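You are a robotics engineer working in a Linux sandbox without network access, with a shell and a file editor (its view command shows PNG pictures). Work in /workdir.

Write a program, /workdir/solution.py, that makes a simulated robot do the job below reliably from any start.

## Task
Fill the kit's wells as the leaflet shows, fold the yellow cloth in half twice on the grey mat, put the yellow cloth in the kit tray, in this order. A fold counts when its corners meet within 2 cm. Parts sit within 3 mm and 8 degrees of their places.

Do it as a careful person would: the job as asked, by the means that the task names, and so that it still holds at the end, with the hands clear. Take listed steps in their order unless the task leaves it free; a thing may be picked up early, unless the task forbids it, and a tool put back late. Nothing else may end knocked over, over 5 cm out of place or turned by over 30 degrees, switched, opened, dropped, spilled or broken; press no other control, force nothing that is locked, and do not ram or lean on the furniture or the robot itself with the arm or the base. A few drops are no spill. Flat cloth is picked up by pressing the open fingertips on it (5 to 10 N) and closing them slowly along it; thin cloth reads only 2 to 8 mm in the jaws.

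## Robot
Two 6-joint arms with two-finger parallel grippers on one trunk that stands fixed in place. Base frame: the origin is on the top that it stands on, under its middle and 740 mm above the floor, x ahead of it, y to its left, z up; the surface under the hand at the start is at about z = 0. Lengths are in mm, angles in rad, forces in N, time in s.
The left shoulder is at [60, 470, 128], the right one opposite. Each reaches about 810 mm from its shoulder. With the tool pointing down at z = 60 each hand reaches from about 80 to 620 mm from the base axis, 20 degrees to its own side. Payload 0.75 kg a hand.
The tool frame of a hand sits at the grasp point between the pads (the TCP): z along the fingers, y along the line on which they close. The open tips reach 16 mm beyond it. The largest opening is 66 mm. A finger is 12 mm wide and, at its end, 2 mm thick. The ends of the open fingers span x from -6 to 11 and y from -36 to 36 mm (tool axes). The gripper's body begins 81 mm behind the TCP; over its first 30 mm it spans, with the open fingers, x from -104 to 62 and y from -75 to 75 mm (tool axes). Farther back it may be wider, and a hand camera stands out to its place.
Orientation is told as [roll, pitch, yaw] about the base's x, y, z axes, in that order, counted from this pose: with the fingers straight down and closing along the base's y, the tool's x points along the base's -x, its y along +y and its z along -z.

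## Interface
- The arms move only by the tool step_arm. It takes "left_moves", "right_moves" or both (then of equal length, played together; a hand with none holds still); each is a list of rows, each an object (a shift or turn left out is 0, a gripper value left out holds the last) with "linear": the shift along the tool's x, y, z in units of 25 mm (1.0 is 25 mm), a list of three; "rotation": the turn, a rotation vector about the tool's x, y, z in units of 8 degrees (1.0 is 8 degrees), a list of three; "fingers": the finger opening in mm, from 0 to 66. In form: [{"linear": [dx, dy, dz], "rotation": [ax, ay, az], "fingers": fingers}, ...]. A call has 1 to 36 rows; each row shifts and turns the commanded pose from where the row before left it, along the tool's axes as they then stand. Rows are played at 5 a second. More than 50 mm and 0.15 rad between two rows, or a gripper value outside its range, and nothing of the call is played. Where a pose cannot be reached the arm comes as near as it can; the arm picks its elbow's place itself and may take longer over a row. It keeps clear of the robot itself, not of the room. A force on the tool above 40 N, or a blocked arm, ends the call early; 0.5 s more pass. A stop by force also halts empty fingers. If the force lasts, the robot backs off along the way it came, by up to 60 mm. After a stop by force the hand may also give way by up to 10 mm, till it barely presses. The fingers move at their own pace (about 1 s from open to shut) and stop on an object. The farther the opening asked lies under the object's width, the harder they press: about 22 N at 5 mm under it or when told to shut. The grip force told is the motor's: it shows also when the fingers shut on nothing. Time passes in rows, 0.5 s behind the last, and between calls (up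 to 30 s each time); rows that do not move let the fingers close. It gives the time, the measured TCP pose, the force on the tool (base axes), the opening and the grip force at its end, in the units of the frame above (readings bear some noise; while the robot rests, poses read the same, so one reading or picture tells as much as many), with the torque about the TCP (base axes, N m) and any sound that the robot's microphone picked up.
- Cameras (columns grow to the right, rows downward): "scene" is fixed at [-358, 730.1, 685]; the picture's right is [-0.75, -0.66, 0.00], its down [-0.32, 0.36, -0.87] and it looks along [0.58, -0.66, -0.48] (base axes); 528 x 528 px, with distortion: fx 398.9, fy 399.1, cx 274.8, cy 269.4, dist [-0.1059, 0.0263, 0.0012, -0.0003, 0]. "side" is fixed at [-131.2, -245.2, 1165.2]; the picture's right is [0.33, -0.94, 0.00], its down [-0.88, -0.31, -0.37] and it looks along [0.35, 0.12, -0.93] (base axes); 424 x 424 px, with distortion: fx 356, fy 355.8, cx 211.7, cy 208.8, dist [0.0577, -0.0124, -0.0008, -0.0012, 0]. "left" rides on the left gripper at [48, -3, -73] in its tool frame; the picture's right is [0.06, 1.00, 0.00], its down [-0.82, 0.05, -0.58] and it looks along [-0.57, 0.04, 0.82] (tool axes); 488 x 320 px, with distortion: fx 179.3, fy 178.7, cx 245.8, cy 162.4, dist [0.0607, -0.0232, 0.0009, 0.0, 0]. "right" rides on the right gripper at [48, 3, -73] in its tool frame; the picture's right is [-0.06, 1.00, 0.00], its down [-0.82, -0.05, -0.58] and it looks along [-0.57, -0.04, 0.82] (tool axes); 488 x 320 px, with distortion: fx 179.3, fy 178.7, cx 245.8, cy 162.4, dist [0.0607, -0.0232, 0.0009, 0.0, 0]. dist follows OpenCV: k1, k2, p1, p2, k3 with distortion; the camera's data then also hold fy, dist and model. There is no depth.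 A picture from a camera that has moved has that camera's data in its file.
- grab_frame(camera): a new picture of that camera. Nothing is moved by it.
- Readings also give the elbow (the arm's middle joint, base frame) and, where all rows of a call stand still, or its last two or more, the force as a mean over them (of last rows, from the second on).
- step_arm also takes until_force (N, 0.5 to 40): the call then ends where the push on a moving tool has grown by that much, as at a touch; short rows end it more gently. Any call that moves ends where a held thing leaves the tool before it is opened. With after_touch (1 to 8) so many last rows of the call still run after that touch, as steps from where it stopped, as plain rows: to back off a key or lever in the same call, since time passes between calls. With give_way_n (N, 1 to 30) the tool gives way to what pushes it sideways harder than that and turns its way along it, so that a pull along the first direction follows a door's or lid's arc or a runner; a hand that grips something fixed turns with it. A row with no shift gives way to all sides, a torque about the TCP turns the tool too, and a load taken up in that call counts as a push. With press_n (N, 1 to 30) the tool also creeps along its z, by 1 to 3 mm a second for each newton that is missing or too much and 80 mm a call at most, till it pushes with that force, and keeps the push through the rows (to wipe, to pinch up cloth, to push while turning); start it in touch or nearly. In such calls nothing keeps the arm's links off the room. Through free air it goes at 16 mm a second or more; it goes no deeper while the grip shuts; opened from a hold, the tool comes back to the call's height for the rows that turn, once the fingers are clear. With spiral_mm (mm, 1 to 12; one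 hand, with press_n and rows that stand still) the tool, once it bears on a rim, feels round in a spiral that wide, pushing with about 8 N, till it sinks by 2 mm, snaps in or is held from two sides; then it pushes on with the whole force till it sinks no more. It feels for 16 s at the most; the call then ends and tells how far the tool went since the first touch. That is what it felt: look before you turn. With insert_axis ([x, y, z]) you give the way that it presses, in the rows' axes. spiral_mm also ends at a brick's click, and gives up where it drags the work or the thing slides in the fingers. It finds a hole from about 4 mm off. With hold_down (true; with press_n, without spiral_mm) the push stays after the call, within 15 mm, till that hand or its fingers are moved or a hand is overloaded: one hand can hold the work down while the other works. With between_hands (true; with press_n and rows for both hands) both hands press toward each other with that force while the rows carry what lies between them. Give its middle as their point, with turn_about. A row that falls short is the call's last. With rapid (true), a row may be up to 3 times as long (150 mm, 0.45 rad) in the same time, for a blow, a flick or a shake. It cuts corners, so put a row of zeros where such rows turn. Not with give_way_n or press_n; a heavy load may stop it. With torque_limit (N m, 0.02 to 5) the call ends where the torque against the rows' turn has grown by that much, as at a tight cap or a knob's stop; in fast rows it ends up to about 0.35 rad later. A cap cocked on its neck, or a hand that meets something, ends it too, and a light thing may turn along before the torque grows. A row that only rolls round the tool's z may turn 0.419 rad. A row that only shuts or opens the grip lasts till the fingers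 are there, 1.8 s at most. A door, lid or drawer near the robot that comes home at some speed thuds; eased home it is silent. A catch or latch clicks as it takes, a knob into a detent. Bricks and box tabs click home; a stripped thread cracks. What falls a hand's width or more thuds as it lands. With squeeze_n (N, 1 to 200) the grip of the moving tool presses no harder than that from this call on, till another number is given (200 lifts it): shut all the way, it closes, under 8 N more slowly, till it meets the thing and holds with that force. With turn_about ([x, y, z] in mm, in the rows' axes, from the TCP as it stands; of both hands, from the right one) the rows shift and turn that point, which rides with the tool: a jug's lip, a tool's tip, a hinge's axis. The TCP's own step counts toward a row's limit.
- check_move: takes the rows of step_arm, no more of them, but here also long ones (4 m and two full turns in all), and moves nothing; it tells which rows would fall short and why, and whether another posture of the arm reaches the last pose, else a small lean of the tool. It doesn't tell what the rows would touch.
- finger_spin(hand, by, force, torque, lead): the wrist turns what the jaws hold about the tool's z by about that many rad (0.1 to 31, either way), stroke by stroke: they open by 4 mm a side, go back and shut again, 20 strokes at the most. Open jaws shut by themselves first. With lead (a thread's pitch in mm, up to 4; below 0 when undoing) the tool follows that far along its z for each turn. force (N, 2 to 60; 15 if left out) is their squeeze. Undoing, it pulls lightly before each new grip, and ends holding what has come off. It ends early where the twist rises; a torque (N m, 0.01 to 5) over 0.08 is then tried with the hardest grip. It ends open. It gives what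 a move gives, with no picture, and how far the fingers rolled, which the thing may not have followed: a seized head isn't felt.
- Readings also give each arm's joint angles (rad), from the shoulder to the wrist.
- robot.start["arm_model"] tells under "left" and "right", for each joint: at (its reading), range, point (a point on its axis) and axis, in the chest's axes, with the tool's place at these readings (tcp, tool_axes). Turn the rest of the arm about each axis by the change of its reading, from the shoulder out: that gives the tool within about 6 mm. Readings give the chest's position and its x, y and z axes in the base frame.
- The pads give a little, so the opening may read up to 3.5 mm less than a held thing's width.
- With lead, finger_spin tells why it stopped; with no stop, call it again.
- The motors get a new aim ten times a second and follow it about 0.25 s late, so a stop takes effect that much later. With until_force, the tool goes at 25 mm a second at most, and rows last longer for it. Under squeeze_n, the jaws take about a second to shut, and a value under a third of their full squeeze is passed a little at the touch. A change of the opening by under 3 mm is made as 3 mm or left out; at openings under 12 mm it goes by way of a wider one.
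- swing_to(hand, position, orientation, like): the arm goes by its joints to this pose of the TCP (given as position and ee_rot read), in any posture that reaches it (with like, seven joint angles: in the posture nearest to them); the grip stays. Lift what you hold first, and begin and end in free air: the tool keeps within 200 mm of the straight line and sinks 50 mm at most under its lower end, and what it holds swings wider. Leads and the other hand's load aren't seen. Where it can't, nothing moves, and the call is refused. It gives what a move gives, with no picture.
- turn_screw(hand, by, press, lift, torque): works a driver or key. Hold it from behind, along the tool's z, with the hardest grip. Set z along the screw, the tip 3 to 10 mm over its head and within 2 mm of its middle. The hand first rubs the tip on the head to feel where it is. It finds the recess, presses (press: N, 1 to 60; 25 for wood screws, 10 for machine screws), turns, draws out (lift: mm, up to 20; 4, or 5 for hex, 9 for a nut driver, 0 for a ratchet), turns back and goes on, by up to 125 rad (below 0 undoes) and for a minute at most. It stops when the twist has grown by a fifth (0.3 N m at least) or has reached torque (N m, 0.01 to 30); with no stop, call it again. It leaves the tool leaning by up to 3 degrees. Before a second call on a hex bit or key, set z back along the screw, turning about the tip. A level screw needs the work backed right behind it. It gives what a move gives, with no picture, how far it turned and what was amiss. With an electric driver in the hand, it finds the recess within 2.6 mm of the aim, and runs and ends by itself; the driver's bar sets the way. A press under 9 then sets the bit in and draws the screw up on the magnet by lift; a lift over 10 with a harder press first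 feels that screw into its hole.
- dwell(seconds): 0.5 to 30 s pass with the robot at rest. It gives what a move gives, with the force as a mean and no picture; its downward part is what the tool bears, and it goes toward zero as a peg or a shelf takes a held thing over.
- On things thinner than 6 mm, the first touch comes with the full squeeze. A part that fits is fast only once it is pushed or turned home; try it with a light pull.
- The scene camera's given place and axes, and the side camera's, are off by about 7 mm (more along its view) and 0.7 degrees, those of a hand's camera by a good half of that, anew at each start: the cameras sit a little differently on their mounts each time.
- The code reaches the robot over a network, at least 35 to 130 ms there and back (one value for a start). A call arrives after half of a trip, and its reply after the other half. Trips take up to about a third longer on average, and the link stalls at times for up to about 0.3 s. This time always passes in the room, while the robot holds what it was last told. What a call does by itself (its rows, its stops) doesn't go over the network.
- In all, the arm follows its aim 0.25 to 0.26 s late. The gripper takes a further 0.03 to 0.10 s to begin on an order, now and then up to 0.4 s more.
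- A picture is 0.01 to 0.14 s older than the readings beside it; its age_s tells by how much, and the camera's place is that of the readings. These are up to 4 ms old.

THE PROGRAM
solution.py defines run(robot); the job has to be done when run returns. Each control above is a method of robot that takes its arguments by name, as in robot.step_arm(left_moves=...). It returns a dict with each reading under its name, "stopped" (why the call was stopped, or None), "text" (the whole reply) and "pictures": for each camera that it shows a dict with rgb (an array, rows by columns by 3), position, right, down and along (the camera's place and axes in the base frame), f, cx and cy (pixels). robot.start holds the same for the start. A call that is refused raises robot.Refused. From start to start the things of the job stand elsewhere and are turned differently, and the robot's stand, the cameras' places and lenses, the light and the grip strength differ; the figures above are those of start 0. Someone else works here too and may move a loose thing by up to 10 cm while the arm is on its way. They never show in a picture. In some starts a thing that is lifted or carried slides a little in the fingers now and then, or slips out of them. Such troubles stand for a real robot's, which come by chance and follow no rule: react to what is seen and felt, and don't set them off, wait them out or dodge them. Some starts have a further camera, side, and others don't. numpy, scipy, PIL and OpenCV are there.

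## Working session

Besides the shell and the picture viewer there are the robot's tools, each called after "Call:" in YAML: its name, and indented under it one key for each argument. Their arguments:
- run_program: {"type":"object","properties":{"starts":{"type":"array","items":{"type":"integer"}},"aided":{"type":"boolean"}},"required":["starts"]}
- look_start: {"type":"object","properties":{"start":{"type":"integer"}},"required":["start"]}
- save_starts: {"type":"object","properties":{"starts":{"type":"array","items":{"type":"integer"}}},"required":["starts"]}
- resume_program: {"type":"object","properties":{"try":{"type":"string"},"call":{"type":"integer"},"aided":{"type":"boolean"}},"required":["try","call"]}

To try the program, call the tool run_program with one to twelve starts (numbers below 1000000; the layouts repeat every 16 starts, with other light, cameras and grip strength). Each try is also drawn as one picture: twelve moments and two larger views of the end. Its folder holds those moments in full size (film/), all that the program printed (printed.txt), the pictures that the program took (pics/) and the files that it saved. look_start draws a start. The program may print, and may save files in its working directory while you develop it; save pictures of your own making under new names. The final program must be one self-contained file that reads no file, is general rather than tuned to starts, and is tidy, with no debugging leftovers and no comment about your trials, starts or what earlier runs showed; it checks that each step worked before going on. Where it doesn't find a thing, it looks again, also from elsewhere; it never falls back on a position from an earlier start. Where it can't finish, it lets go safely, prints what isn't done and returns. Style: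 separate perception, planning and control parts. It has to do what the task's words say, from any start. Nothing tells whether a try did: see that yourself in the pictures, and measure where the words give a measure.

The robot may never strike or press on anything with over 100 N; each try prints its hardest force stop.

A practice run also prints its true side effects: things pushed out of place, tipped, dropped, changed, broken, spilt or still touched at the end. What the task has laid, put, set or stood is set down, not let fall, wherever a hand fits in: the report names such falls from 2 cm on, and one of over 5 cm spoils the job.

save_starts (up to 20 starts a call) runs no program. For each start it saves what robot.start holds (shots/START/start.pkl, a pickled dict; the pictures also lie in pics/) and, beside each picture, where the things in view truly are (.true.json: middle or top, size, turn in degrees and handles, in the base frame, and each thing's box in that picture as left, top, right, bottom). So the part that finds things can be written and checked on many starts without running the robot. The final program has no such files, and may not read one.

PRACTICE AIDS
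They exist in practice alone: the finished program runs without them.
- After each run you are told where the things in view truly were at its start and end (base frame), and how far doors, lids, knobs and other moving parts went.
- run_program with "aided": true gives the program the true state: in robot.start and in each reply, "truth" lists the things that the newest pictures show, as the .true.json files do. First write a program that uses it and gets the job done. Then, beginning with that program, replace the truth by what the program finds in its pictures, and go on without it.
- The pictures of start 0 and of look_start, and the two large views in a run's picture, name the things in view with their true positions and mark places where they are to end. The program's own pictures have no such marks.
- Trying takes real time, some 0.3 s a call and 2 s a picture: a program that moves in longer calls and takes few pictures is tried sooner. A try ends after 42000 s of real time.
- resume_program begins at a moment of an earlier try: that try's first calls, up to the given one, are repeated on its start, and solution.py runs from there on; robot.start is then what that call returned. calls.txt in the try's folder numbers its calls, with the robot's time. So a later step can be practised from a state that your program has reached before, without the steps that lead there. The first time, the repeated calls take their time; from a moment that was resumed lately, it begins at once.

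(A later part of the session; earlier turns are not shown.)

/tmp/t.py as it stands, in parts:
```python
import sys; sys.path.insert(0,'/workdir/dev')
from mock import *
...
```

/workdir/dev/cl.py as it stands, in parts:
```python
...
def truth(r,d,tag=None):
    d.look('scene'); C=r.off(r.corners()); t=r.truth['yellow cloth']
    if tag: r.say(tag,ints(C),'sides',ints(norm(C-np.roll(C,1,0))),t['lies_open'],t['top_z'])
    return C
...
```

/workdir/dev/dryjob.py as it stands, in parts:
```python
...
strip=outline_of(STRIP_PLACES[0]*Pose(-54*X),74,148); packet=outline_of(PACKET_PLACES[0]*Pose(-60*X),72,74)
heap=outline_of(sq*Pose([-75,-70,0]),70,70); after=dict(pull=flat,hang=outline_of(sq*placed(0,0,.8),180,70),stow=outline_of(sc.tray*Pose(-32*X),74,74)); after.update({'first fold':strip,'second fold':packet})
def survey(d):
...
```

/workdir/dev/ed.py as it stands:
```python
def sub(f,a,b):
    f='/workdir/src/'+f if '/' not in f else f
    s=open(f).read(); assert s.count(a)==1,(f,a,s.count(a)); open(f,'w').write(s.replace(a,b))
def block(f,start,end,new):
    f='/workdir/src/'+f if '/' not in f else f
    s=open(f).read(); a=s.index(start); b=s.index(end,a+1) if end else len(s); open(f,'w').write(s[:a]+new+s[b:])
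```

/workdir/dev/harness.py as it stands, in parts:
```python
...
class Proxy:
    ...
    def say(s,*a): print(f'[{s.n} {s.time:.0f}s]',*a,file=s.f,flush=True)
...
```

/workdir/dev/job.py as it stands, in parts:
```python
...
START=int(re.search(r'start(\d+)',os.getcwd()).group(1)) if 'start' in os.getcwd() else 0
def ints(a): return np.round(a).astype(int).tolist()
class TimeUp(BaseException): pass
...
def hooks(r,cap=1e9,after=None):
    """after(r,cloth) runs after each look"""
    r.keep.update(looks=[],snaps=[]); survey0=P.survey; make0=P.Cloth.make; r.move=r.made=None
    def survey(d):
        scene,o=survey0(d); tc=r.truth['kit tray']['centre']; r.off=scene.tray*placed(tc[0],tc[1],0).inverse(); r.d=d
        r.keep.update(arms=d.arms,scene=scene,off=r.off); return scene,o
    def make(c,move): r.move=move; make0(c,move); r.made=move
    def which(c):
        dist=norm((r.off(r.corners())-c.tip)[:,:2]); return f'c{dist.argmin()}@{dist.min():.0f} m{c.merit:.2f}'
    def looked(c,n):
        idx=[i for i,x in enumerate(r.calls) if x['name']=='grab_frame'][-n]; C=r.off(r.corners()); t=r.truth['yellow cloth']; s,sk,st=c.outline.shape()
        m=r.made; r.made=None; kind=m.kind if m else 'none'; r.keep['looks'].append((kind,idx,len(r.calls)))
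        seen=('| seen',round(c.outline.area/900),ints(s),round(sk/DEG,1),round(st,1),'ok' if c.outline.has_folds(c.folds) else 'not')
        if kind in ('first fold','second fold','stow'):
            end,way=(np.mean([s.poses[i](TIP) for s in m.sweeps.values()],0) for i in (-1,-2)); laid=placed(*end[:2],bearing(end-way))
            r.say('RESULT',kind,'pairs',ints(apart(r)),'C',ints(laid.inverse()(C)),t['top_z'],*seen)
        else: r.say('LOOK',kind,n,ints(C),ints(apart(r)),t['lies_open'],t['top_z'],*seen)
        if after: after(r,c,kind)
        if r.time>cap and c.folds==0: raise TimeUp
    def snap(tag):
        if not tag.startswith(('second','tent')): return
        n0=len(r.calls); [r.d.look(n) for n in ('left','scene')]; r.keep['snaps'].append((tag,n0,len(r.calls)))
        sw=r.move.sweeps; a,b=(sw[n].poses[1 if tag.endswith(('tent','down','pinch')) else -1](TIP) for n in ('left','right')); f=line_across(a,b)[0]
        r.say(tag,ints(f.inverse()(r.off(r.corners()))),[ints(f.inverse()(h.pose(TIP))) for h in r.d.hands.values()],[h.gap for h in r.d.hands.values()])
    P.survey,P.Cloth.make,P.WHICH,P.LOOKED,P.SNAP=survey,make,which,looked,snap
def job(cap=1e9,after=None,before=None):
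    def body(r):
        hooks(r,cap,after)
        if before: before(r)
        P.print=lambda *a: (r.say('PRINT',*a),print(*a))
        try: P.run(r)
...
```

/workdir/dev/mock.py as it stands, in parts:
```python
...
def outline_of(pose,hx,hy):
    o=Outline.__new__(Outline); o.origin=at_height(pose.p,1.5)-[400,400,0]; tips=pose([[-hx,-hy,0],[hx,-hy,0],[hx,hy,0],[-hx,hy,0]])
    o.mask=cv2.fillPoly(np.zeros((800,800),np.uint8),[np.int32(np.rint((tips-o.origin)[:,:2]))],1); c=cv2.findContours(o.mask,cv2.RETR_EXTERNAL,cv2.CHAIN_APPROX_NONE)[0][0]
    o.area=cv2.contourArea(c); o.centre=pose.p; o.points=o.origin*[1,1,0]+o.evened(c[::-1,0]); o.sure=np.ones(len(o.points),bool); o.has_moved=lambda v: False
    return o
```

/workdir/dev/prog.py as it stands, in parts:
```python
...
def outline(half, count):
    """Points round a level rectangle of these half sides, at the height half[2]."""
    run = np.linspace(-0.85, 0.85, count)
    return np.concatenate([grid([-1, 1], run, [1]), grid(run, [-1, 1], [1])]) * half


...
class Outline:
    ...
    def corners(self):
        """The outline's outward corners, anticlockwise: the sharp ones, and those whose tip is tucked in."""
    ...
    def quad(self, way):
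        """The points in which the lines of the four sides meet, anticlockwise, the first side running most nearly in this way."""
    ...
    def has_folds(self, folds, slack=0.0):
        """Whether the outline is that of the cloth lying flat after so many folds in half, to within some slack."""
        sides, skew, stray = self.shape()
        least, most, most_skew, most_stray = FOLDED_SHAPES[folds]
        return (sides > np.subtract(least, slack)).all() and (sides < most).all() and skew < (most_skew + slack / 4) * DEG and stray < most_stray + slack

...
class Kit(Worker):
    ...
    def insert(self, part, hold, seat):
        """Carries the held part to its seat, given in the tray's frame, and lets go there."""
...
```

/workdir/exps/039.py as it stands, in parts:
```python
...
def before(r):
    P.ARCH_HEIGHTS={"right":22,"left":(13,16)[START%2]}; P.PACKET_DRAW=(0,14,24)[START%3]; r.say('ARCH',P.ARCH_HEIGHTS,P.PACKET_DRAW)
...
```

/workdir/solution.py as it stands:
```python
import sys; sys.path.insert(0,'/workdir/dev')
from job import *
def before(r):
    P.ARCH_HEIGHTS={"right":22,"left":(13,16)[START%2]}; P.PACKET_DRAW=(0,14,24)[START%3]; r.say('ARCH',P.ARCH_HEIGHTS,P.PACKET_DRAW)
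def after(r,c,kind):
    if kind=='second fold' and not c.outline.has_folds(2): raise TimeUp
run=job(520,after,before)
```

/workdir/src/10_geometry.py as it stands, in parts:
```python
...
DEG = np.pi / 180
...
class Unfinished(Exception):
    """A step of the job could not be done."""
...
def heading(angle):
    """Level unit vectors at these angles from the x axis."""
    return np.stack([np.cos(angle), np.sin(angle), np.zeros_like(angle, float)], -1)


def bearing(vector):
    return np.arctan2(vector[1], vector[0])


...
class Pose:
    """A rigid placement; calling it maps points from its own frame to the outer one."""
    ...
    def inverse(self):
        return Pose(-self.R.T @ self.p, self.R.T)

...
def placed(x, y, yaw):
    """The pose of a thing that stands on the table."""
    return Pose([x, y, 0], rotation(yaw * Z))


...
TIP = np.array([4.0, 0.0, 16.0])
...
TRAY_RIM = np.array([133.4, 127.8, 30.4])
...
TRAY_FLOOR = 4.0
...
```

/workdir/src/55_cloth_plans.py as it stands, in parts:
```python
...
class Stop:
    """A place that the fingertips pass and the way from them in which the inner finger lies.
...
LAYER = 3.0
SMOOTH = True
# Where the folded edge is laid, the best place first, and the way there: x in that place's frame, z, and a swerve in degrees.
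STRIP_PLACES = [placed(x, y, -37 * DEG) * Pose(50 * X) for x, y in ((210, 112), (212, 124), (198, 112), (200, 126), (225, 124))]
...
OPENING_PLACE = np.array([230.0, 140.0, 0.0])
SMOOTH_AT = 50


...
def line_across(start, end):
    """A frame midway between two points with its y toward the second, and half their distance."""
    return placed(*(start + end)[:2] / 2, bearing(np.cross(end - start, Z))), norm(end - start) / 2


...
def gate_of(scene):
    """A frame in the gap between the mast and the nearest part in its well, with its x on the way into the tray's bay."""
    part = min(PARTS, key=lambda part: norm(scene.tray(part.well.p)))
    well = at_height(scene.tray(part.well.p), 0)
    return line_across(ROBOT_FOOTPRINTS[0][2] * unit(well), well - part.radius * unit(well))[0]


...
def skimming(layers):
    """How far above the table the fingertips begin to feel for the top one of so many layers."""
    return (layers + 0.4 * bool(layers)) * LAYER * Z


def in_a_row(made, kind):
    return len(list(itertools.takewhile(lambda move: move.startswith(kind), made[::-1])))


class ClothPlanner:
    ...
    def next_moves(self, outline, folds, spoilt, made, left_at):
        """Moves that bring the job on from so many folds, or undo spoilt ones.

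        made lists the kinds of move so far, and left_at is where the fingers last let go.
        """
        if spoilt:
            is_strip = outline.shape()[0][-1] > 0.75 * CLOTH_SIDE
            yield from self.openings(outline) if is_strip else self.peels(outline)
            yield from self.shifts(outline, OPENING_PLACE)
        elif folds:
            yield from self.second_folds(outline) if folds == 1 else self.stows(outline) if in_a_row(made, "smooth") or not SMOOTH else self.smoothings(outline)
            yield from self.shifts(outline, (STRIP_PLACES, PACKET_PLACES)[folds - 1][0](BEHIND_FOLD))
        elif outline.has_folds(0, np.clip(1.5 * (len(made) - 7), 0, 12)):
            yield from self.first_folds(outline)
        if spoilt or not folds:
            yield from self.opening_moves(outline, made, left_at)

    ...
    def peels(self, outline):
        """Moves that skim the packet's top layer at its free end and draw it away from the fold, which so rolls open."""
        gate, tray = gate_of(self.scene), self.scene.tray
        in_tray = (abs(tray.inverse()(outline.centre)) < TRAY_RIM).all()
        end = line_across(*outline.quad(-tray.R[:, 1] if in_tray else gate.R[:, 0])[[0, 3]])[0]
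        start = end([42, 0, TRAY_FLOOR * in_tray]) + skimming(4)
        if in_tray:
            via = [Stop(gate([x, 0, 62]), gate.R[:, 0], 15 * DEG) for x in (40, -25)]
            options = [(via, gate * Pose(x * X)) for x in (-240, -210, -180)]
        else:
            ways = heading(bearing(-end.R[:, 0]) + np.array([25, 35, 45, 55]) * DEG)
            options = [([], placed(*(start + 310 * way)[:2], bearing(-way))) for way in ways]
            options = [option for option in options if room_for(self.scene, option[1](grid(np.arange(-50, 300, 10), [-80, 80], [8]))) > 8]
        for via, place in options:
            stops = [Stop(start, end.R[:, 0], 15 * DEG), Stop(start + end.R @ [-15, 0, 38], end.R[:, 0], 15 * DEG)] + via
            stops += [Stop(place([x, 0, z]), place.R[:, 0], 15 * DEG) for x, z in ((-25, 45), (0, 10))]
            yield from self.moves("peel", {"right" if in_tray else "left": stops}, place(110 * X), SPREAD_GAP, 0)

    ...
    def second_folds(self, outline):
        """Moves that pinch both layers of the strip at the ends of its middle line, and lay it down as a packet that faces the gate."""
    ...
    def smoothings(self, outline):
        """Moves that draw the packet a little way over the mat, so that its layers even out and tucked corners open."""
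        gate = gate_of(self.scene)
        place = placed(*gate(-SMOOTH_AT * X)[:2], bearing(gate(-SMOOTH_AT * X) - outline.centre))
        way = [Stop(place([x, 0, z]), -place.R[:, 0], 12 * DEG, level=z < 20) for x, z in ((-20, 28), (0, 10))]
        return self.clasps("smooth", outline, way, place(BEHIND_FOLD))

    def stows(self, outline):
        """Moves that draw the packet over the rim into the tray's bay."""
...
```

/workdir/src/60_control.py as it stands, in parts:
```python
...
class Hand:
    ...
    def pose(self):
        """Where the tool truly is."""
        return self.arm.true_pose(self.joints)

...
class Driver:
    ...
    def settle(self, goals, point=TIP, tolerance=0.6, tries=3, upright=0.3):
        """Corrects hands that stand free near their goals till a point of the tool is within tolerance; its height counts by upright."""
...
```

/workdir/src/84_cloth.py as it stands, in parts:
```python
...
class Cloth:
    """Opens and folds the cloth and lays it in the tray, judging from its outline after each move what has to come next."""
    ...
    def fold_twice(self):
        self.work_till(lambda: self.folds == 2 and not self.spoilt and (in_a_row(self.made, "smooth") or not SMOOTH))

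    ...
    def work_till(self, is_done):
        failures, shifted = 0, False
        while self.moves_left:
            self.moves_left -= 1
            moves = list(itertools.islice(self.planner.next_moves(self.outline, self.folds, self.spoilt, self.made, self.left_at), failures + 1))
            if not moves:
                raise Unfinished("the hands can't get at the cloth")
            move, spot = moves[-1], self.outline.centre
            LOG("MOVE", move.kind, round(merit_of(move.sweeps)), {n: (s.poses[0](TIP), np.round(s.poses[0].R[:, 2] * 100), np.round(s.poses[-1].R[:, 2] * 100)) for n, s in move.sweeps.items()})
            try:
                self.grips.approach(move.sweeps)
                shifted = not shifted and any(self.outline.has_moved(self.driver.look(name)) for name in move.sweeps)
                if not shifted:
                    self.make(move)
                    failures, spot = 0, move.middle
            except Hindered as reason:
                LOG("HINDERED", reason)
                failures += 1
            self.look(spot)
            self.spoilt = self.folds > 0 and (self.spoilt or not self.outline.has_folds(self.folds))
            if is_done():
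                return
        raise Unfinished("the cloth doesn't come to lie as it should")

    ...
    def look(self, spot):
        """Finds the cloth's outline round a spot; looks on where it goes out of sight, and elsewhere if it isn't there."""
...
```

```bash
cd /workdir && cat > /tmp/e.py <<'EOF'
import sys; sys.path.insert(0,'/workdir/dev')
from ed import *
f='55_cloth_plans.py'
block(f,"        in_tray = (abs(tray.inverse()(outline.centre))","        if in_tray:",'''        end = line_across(*outline.quad(gate.R[:, 0])[[0, 3]])[0]
        in_tray = (abs(tray.inverse()(end(42 * X))) < TRAY_RIM).all()
        start = end([42, 0, TRAY_FLOOR * in_tray]) + skimming(4)
''')
sub(f,"ways = heading(bearing(-end.R[:, 0]) + np.array([25, 35, 45, 55]) * DEG)","ways = heading(np.array([80, 72, 88, 64, 96, 110]) * DEG)")
block(f,"""        gate = gate_of(self.scene)
        place = placed(*gate(-SMOOTH_AT""","        way = [Stop(place([x, 0, z]), -place.R[:, 0], 12",'''        place = gate_of(self.scene) * Pose([-55, -10, 0])
''')
sub(f,"SMOOTH_AT = 50\n","")
sub(f,"""        elif folds:
            yield from self.second_folds(outline) if folds == 1 else self.stows(outline) if in_a_row(made, "smooth") or not SMOOTH else self.smoothings(outline)
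""","""        elif folds:
            yield from self.second_folds(outline) if folds == 1 else self.stows(outline) if made[-1] in ("smooth", "stow") else self.smoothings(outline)
""")
sub(f,"SMOOTH = True\n","")
f='84_cloth.py'
sub(f,"""self.folds == 2 and not self.spoilt and (in_a_row(self.made, "smooth") or not SMOOTH))""","""in_a_row(self.made, "smooth") and not self.spoilt)""")
sub(f,"""            if not moves:
                raise Unfinished("the hands can't get at the cloth")
""","""            if not moves:
                if self.spoilt or not self.folds:
                    raise Unfinished("the hands can't get at the cloth")
                self.spoilt = True
                continue
""")
f='/workdir/dev/job.py'
sub(f,"if kind in ('first fold','second fold','stow'):","if kind in ('first fold','second fold','smooth','stow'):")
block(f,"    def snap(tag):","    P.survey,P.Cloth.make",'''    def snap(tag):
        m=r.move; sw=m.sweeps
        if not (tag.startswith(('second','tent','clasp','smooth','stow','peel')) or (tag.startswith('spread') and not m.force)): return
        n0=len(r.calls); [r.d.look(n) for n in (min(sw),'scene')]; r.keep['snaps'].append((tag,n0,len(r.calls))); C=r.off(r.corners())
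        if m.kind=='second fold':
            a,b=(sw[n].poses[1 if tag.endswith(('tent','down','sunk','pinch')) else -1](TIP) for n in ('left','right')); f=line_across(a,b)[0]
        elif m.kind in ('smooth','stow'):
            p=r.d.hands['right'].pose; f=placed(*p(TIP)[:2],bearing(-sw['right'].side*p.R[:,1]))
        else: f=Pose()
        r.say(tag,ints(f.inverse()(C)),[ints(f.inverse()(r.d.hands[n].pose(TIP))) for n in sorted(sw)],[r.d.hands[n].gap for n in sorted(sw)],r.truth['yellow cloth']['top_z'])
''')
sub(f,"if r.time>cap and c.folds==0: raise TimeUp","if r.time>cap and (c.folds==0 or c.spoilt): raise TimeUp")
f='/workdir/dev/dryjob.py'
sub(f,"hang=outline_of(sq*placed(0,0,.8),180,70),","peel=outline_of(placed(297,304,80*DEG),148,76),shift=outline_of(placed(230,140,64*DEG),148,76),smooth=outline_of(gate_of(sc)*Pose([-115,-10,0]),74,74),")
EOF
python3 /tmp/e.py; grep -n "class Pose" -A12 src/10_geometry.py; cat > exps/040.py <<'EOF'
import sys; sys.path.insert(0,'/workdir/dev')
from job import *
state=dict(forced=0,cycle=START%2)
def choose(r):
    state['cycle']+=1
    P.ARCH_HEIGHTS,P.ARCH_SINK=(({"right":22,"left":13},0),({"right":22,"left":14.5},5))[state['cycle']%2]; r.say('ARCH',P.ARCH_HEIGHTS,P.ARCH_SINK)
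def after(r,c,kind):
    if kind=='first fold': choose(r)
    if kind=='peel': state['forced']=max(state['forced'],1)
    wanted='stow' if START%3==0 or state['forced'] else 'smooth'
    if kind==wanted and r.time<(640 if state['forced'] else 1e9) and state['forced']<2 and c.outline.has_folds(2):
        state['forced']+=1; c.spoilt=True; r.say('FORCED')
run=job(820,after)
EOF
cp exps/040.py solution.py; python3 dev/build.py; python3 /tmp/t.py 2 8 5 0 11 | grep -v open; python3 dev/dryjob.py 151 | tail -70
```

```text
73:class Pose:
74-    """A rigid placement; calling it maps points from its own frame to the outer one."""
75-
76-    def __init__(self, p=(0, 0, 0), R=np.eye(3)):
77-        self.p, self.R = np.array(p, float), np.array(R, float)
78-
79-    def __call__(self, points):
80-        return np.asarray(points, float) @ self.R.T + self.p
81-
82-    def __mul__(self, other):
83-        return Pose(self(other.p), self.R @ other.R)
84-
85-    def inverse(self):
15 <class 'dict'>
2 gate [127. -70.   0.] -119 leaflet [497.  30.   0.]
   smooth ('smooth', -4, {'right': (([170.,  42.,   6.]), ([ 10.,  -8., -99.]), ([145., -17.,  10.]), ([ 11.,  -6., -99.]))}) 0.5
   stow ('stow', -19, {'right': (([141., -23.,   6.]), ([ 11.,  -6., -99.]), ([  90., -282.,   14.]), ([   0.,    0., -100.]))}) 0.6
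   peel ('peel', -5, {'left': (([232., 122.,  13.]), ([   0.,    0., -100.]), ([285., 428.,  10.]), ([   0.,    0., -100.]))}) 0.7
   peel2 ('peel', -5, {'left': (([190.,  65.,  13.]), ([   0.,    0., -100.]), ([244., 371.,  10.]), ([   0.,    0., -100.]))}) 0.7
   peel tray ('peel', -18, {'right': (([  91., -188.,   17.]), ([   0.,    0., -100.]), ([243., 141.,  10.]), ([ 15.,  27., -95.]))}) 1.2
8 gate [101. -71.   0.] -125 leaflet [475. -70.   0.]
   smooth ('smooth', -5, {'right': (([170.,  42.,   5.]), ([   0.,    0., -100.]), ([124., -20.,  10.]), ([   0.,    0., -100.]))}) 0.3
   stow ('stow', -28, {'right': (([120., -26.,   5.]), ([   0.,    0., -100.]), ([  42., -282.,   14.]), ([   0.,    0., -100.]))}) 0.4
   peel ('peel', -4, {'left': (([232., 122.,  13.]), ([   0.,    0., -100.]), ([285., 428.,  10.]), ([   0.,    0., -100.]))}) 0.6
   peel2 ('peel', -5, {'left': (([178.,  57.,  13.]), ([   0.,    0., -100.]), ([274., 352.,  10.]), ([   0.,    0., -100.]))}) 0.6
   peel tray ('peel', -15, {'right': (([  42., -188.,   17.]), ([   0.,    0., -100.]), ([239., 126.,  10.]), ([ 18.,  25., -95.]))}) 0.8
5 gate [128. -70.   0.] -118 leaflet [ 527. -130.    0.]
   smooth ('smooth', -4, {'right': (([170.,  42.,   6.]), ([ 10.,  -8., -99.]), ([146., -16.,  10.]), ([ 11.,  -6., -99.]))}) 0.3
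   stow ('stow', -19, {'right': (([142., -23.,   6.]), ([ 11.,  -6., -99.]), ([  93., -283.,   14.]), ([   0.,    0., -100.]))}) 0.4
   peel ('peel', -5, {'left': (([232., 122.,  13.]), ([   0.,    0., -100.]), ([285., 428.,  10.]), ([   0.,    0., -100.]))}) 0.5
   peel2 ('peel', -5, {'left': (([190.,  66.,  13.]), ([   0.,    0., -100.]), ([244., 371.,  10.]), ([   0.,    0., -100.]))}) 0.5
   peel tray ('peel', -18, {'right': (([  94., -189.,   17.]), ([   0.,    0., -100.]), ([243., 141.,  10.]), ([ 15.,  27., -95.]))}) 0.9
0 gate [127. -69.   0.] -118 leaflet [525. -66.   0.]
   smooth ('smooth', -4, {'right': (([170.,  42.,   6.]), ([ 10.,  -8., -99.]), ([145., -16.,  10.]), ([ 11.,  -6., -99.]))}) 0.4
   stow ('stow', -20, {'right': (([141., -22.,   6.]), ([ 11.,  -6., -99.]), ([  93., -283.,   14.]), ([   0.,    0., -100.]))}) 0.4
   peel ('peel', -5, {'left': (([232., 122.,  13.]), ([   0.,    0., -100.]), ([285., 428.,  10.]), ([   0.,    0., -100.]))}) 0.5
   peel2 ('peel', -5, {'left': (([189.,  67.,  13.]), ([   0.,    0., -100.]), ([243., 372.,  10.]), ([   0.,    0., -100.]))}) 0.5
   peel tray ('peel', -18, {'right': (([  92., -189.,   17.]), ([   0.,    0., -100.]), ([241., 143.,  10.]), ([ 15.,  27., -95.]))}) 0.8
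11 gate [128. -70.   0.] -119 leaflet [527. -72.   0.]
   smooth ('smooth', -4, {'right': (([170.,  42.,   6.]), ([ 10.,  -8., -99.]), ([146., -17.,  10.]), ([ 11.,  -6., -99.]))}) 0.3
   stow ('stow', -19, {'right': (([142., -23.,   6.]), ([ 11.,  -6., -99.]), ([  93., -283.,   14.]), ([   0.,    0., -100.]))}) 0.4
   peel ('peel', -5, {'left': (([232., 122.,  13.]), ([   0.,    0., -100.]), ([285., 428.,  10.]), ([   0.,    0., -100.]))}) 0.5
   peel2 ('peel', -5, {'left': (([191.,  65.,  13.]), ([   0.,    0., -100.]), ([245., 370.,  10.]), ([   0.,    0., -100.]))}) 0.5
   peel tray ('peel', -18, {'right': (([  94., -189.,   17.]), ([   0.,    0., -100.]), ([243., 140.,  10.]), ([ 15.,  27., -95.]))}) 1.0
[253 296s] tent down [[21, -111, 5], [25, -27, 1], [78, -12, 9], [-98, -37, 1]] [[-4, -57, 10], [-3, 63, 31]] [62.0, 5.0] 63.0
[258 299s] tent sunk [[21, -111, 5], [25, -27, 1], [78, -12, 9], [-98, -37, 1]] [[-3, -56, 8], [-3, 63, 31]] [26.0, 5.0] 63.0
[261 301s] second fold pinch [[21, -111, 5], [25, -27, 1], [78, -12, 9], [-98, -37, 1]] [[-3, -56, 8], [-3, 63, 31]] [5.0, 5.0] 63.0
[264 305s] second fold hang [[-38, -81, 5], [-35, 4, 1], [18, 19, 9], [-158, -9, 1]] [[-232, -50, 157], [-192, 56, 162]] [5.0, 5.0] 63.0
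[269 311s] second fold land [[-38, -81, 5], [-35, 4, 1], [18, 19, 9], [-158, -9, 1]] [[3, -54, 7], [-2, 56, 17]] [5.0, 5.0] 63.0
[274 314s] second fold left [[-38, -81, 5], [-35, 4, 1], [18, 19, 9], [-158, -9, 1]] [[17, -53, 87], [9, 58, 94]] [18.0, 18.0] 63.0
[283 325s] RESULT second fold pairs [56, 85, 115, 123, 140, 178] C [[-38, -81, 5], [-35, 4, 1], [18, 19, 9], [-158, -9, 1]] 63.0 | seen 24 [144, 144, 148, 148] 0.3 0.5 ok
[283 325s] MOVE smooth -5 {'right': (array([175. ,  49.4,   5.7]), array([ 10.,  -7., -99.]), array([ 11.,  -6., -99.]))}
[289 334s] stands r [0.1 0.  0. ]
[291 334s] clasp down [[-48, -79, 5], [-47, 5, 1], [7, 21, 9], [-169, -8, 1]] [[0, 0, 6]] [38.0] 63.0
[294 336s] smooth pinch [[-24, -82, 5], [-22, 3, 1], [31, 19, 9], [-144, -11, 1]] [[0, 0, 11]] [5.0] 63.0
[297 337s] smooth hang [[-53, -78, 5], [-50, 7, 1], [3, 22, 9], [-173, -6, 1]] [[0, 0, 38]] [5.0] 63.0
[302 341s] smooth land [[-132, -75, 5], [-116, 8, 1], [-61, 15, 9], [-239, 15, 1]] [[0, 0, 17]] [5.0] 63.0
[307 345s] smooth left [[-143, -74, 5], [-126, 9, 1], [-71, 15, 9], [-249, 16, 1]] [[0, 0, 94]] [18.0] 63.0
[316 353s] RESULT smooth pairs [56, 85, 115, 123, 140, 178] C [[-133, -75, 5], [-118, 8, 1], [-62, 15, 9], [-240, 15, 1]] 63.0 | seen 24 [147, 147, 147, 147] 0.0 0.5 ok
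[316 353s] MOVE stow -19 {'right': (array([140.3, -25. ,   5.7]), array([ 11.,  -6., -99.]), array([   0.,    0., -100.]))}
[322 362s] stands r [0. 0. 0.]
[324 362s] clasp down [[-143, -76, 5], [-127, 8, 1], [-72, 15, 9], [-250, 15, 1]] [[0, 0, 6]] [38.0] 63.0
[327 364s] stow pinch [[-118, -78, 5], [-102, 6, 1], [-47, 12, 9], [-225, 13, 1]] [[0, 0, 10]] [5.0] 63.0
[330 366s] stow hang [[-227, -85, 5], [-212, -2, 1], [-156, 5, 9], [-335, 5, 1]] [[0, 0, 63]] [5.0] 63.0
[335 370s] stow land [[-417, 46, 5], [-364, 112, 1], [-312, 92, 9], [-469, 176, 1]] [[0, 0, 17]] [5.0] 63.0
[340 374s] stow left [[-438, 46, 5], [-385, 112, 1], [-333, 92, 9], [-490, 176, 1]] [[0, 0, 94]] [18.0] 63.0
[348 380s] RESULT stow pairs [56, 85, 115, 123, 140, 178] C [[-412, 89, 5], [-353, 150, 1], [-303, 125, 9], [-451, 224, 1]] 63.0 | seen 24 [148, 148, 148, 148] 0.1 0.7 ok
[348 380s] FORCED
[348 380s] MOVE peel -18 {'right': (array([  91.2, -188.1,   17.3]), array([   0.,    0., -100.]), array([ 15.,  27., -95.]))}
[353 387s] stands r [-0.2 -0.   0. ]
[354 390s] skim r z 17.3 gap 5.0
[356 390s] peel pinch [[143, 136, 5], [208, 82, 1], [188, 31, 9], [273, 187, 1]] [[91, -188, 17]] [5.0] 63.0
[359 391s] peel hang [[143, 136, 5], [208, 82, 1], [188, 31, 9], [273, 187, 1]] [[112, -100, 67]] [5.0] 63.0
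[364 399s] peel land [[143, 136, 5], [208, 82, 1], [188, 31, 9], [273, 187, 1]] [[249, 142, 16]] [5.0] 63.0
[369 402s] peel left [[143, 136, 5], [208, 82, 1], [188, 31, 9], [273, 187, 1]] [[254, 139, 58]] [18.0] 63.0
[378 411s] LOOK peel 4 [[143, 136, 5], [208, 82, 1], [188, 31, 9], [273, 187, 1]] [56, 85, 115, 123, 140, 178] 0.26 63.0 | seen 50 [152, 152, 297, 297] 0.3 0.4 ok
[378 411s] MOVE spread near -77 {'right': (array([235.5, 190.3,   9.6]), array([  8.,  46., -88.]), array([-31.,   0., -95.])), 'left': (array([278.4, 431.2,   7.3]), arr
[393 430s] stands r [0. 0. 0.] l [ 0.4  2.  -0. ]
[394 432s] skim r z 7.3 gap 5.0 l z 7.3 gap 5.0
[396 432s] spread near pinch [[143, 136, 5], [208, 82, 1], [188, 31, 9], [273, 187, 1]] [[279, 433, 7], [236, 190, 10]] [5.0, 5.0] 63.0
[399 436s] spread near hang [[143, 136, 5], [208, 82, 1], [188, 31, 9], [273, 187, 1]] [[364, 327, 306], [367, 79, 315]] [5.0, 5.0] 63.0
[404 443s] spread near land [[143, 136, 5], [208, 82, 1], [188, 31, 9], [273, 187, 1]] [[96, 321, 8], [95, 84, 15]] [5.0, 5.0] 63.0
[409 447s] spread near left [[143, 136, 5], [208, 82, 1], [188, 31, 9], [273, 187, 1]] [[72, 322, 84], [73, 86, 92]] [18.0, 18.0] 63.0
[418 458s] LOOK spread near 4 [[143, 136, 5], [208, 82, 1], [188, 31, 9], [273, 187, 1]] [56, 85, 115, 123, 140, 178] 0.26 63.0 | seen 97 [296, 296, 296, 296] 0.0 0.4 ok
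[418 458s] MOVE first fold -55 {'right': (array([262.6,  22.6,   0.1]), array([   0.,    0., -100.]), array([   0.,    0., -100.])), 'left': (array([187.4, 267.4,   0.1])
[444 499s] RESULT first fold pairs [56, 85, 115, 123, 140, 178] C [[-118, -21, 5], [-34, -25, 1], [-19, -78, 9], [-44, 98, 1]] 63.0 | seen 49 [148, 148, 296, 296] 0.2 0.5
[444 499s] ARCH {'right': 22, 'left': 13} 0
[444 499s] MOVE second fold -95 {'right': (array([254.6,  78.3,   0.7]), array([-10.,   7., -99.]), array([-19.,  15., -97.])), 'left': (array([162.2, 148.1,   1.9]), arr
[458 521s] tent [[21, -111, 5], [25, -27, 1], [78, -12, 9], [-98, -37, 1]] [[0, -52, 57], [-3, 63, 31]] [62.0, 5.0] 63.0
[463 524s] tent down [[21, -111, 5], [25, -27, 1], [78, -12, 9], [-98, -37, 1]] [[-4, -57, 8], [-3, 63, 31]] [62.0, 5.0] 63.0
[466 527s] second fold pinch [[21, -111, 5], [25, -27, 1], [78, -12, 9], [-98, -37, 1]] [[-4, -57, 8], [-3, 63, 31]] [5.0, 5.0] 63.0
[469 531s] second fold hang [[-38, -81, 5], [-35, 4, 1], [18, 19, 9], [-158, -9, 1]] [[-232, -50, 155], [-192, 56, 162]] [5.0, 5.0] 63.0
[474 537s] second fold land [[-38, -81, 5], [-35, 4, 1], [18, 19, 9], [-158, -9, 1]] [[3, -54, 7], [-2, 56, 17]] [5.0, 5.0] 63.0
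[479 540s] second fold left [[-38, -81, 5], [-35, 4, 1], [18, 19, 9], [-158, -9, 1]] [[17, -53, 87], [9, 58, 94]] [18.0, 18.0] 63.0
[488 551s] RESULT second fold pairs [56, 85, 115, 123, 140, 178] C [[-38, -81, 5], [-35, 4, 1], [18, 19, 9], [-158, -9, 1]] 63.0 | seen 24 [144, 144, 148, 148] 0.3 0.5 ok
[488 551s] MOVE smooth -5 {'right': (array([175. ,  49.4,   5.7]), array([ 10.,  -7., -99.]), array([ 11.,  -6., -99.]))}
[494 560s] stands r [0.1 0.  0. ]
[496 560s] clasp down [[-48, -79, 5], [-47, 5, 1], [7, 21, 9], [-169, -8, 1]] [[0, 0, 6]] [38.0] 63.0
[499 562s] smooth pinch [[-24, -82, 5], [-22, 3, 1], [31, 19, 9], [-144, -11, 1]] [[0, 0, 11]] [5.0] 63.0
[502 563s] smooth hang [[-53, -78, 5], [-50, 7, 1], [3, 22, 9], [-173, -6, 1]] [[0, 0, 38]] [5.0] 63.0
[507 567s] smooth land [[-132, -75, 5], [-116, 8, 1], [-61, 15, 9], [-239, 15, 1]] [[0, 0, 17]] [5.0] 63.0
[512 571s] smooth left [[-143, -74, 5], [-126, 9, 1], [-71, 15, 9], [-249, 16, 1]] [[0, 0, 94]] [18.0] 63.0
[521 579s] RESULT smooth pairs [56, 85, 115, 123, 140, 178] C [[-133, -75, 5], [-118, 8, 1], [-62, 15, 9], [-240, 15, 1]] 63.0 | seen 24 [147, 147, 147, 147] 0.0 0.5 ok
[521 579s] MOVE stow -19 {'right': (array([140.3, -25. ,   5.7]), array([ 11.,  -6., -99.]), array([   0.,    0., -100.]))}
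[527 588s] stands r [0. 0. 0.]
[529 588s] clasp down [[-143, -76, 5], [-127, 8, 1], [-72, 15, 9], [-250, 15, 1]] [[0, 0, 6]] [38.0] 63.0
[532 590s] stow pinch [[-118, -78, 5], [-102, 6, 1], [-47, 12, 9], [-225, 13, 1]] [[0, 0, 10]] [5.0] 63.0
[535 592s] stow hang [[-227, -85, 5], [-212, -2, 1], [-156, 5, 9], [-335, 5, 1]] [[0, 0, 63]] [5.0] 63.0
[540 596s] stow land [[-417, 46, 5], [-364, 112, 1], [-312, 92, 9], [-469, 176, 1]] [[0, 0, 17]] [5.0] 63.0
[545 600s] stow left [[-438, 46, 5], [-385, 112, 1], [-333, 92, 9], [-490, 176, 1]] [[0, 0, 94]] [18.0] 63.0
[553 606s] RESULT stow pairs [56, 85, 115, 123, 140, 178] C [[-412, 89, 5], [-353, 150, 1], [-303, 125, 9], [-451, 224, 1]] 63.0 | seen 24 [148, 148, 148, 148] 0.1 0.7 ok
[553 606s] PRINT Done: the wells are filled, and the cloth is folded twice and lies in the tray.
[553 606s] real 16
```

```bash
cd /workdir && grep -h "tent down" runs/039_start*/log.txt | cut -c1-170; python3 dev/dryjob.py 152 | grep -E "MOVE|FORCED|PRINT|Trace|Error|ARCH" | cut -c1-60
```

```text
[299 462s] tent down [[115, -88, 3], [115, -90, 1], [-122, -84, 1], [-118, -86, 2]] [[1, -59, 12], [2, 58, 18]] [62.1, 3.1]
[261 387s] tent down [[-118, -84, 3], [119, -89, 7], [120, -89, 6], [-120, -87, 1]] [[0, -58, 15], [1, 57, 18]] [62.0, 3.0]
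[245 350s] tent down [[116, -88, 8], [111, -89, 1], [-122, -85, 5], [-114, -90, 5]] [[0, -58, 12], [2, 56, 19]] [61.5, 3.1]
[251 367s] tent down [[-117, -87, 4], [117, -79, 20], [119, -84, 3], [-120, -85, 3]] [[-1, -58, 15], [0, 57, 20]] [61.7, 3.0]
[251 366s] tent down [[-125, -79, 5], [119, -84, 14], [127, -83, 3], [-121, -86, 3]] [[0, -57, 13], [3, 57, 20]] [61.5, 4.5]
[264 398s] tent down [[-125, -80, 5], [125, -76, 6], [135, -71, 4], [-127, -80, 1]] [[2, -57, 16], [0, 55, 19]] [61.9, 2.4]
[299 427s] tent down [[-120, -85, 3], [118, -84, 8], [119, -87, 5], [-124, -86, 1]] [[0, -58, 12], [-1, 56, 22]] [62.0, 3.2]
[260 382s] tent down [[115, -86, 2], [114, -87, 1], [-124, -84, 4], [-117, -86, 4]] [[-1, -56, 15], [0, 56, 24]] [61.8, 3.9]
[217 309s] tent down [[-121, -85, 3], [120, -84, 13], [121, -89, 5], [-123, -84, 2]] [[0, -59, 14], [2, 56, 21]] [62.4, 3.2]
[307 434s] tent down [[-121, -87, 2], [124, -84, 7], [124, -85, 4], [-124, -86, 1]] [[0, -57, 16], [1, 57, 21]] [61.9, 4.5]
[263 386s] tent down [[117, -85, 3], [120, -86, 1], [-122, -84, 2], [-119, -87, 2]] [[0, -58, 13], [2, 56, 19]] [61.9, 4.9]
[9 8s] MOVE pull -4 {'left': (array([231.2, 151.2,   0.1]), 
[25 28s] MOVE first fold -55 {'right': (array([262.6,  22.6,
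[55 75s] ARCH {'right': 22, 'left': 14.5} 5
[55 75s] MOVE second fold -95 {'right': (array([254.6,  78.3
[104 129s] MOVE smooth -5 {'right': (array([175. ,  49.4,   
[137 157s] FORCED
[137 157s] MOVE peel -5 {'left': (array([189. ,  63.5,  13.3
[173 187s] MOVE spread near -77 {'right': (array([235.5, 190
[213 232s] MOVE first fold -55 {'right': (array([262.6,  22.
[239 274s] ARCH {'right': 22, 'left': 13} 0
[239 274s] MOVE second fold -95 {'right': (array([254.6,  78
[283 325s] MOVE smooth -5 {'right': (array([175. ,  49.4,   
[316 353s] MOVE stow -19 {'right': (array([140.3, -25. ,   5
[348 380s] FORCED
[348 380s] MOVE peel -18 {'right': (array([  91.2, -188.1,  
[378 411s] MOVE spread near -77 {'right': (array([235.5, 190
[418 458s] MOVE first fold -55 {'right': (array([262.6,  22.
[444 499s] ARCH {'right': 22, 'left': 14.5} 5
[444 499s] MOVE second fold -95 {'right': (array([254.6,  78
[493 553s] MOVE smooth -5 {'right': (array([175. ,  49.4,   
[526 581s] MOVE stow -19 {'right': (array([140.3, -25. ,   5
[558 608s] PRINT Done: the wells are filled, and the cloth i
```

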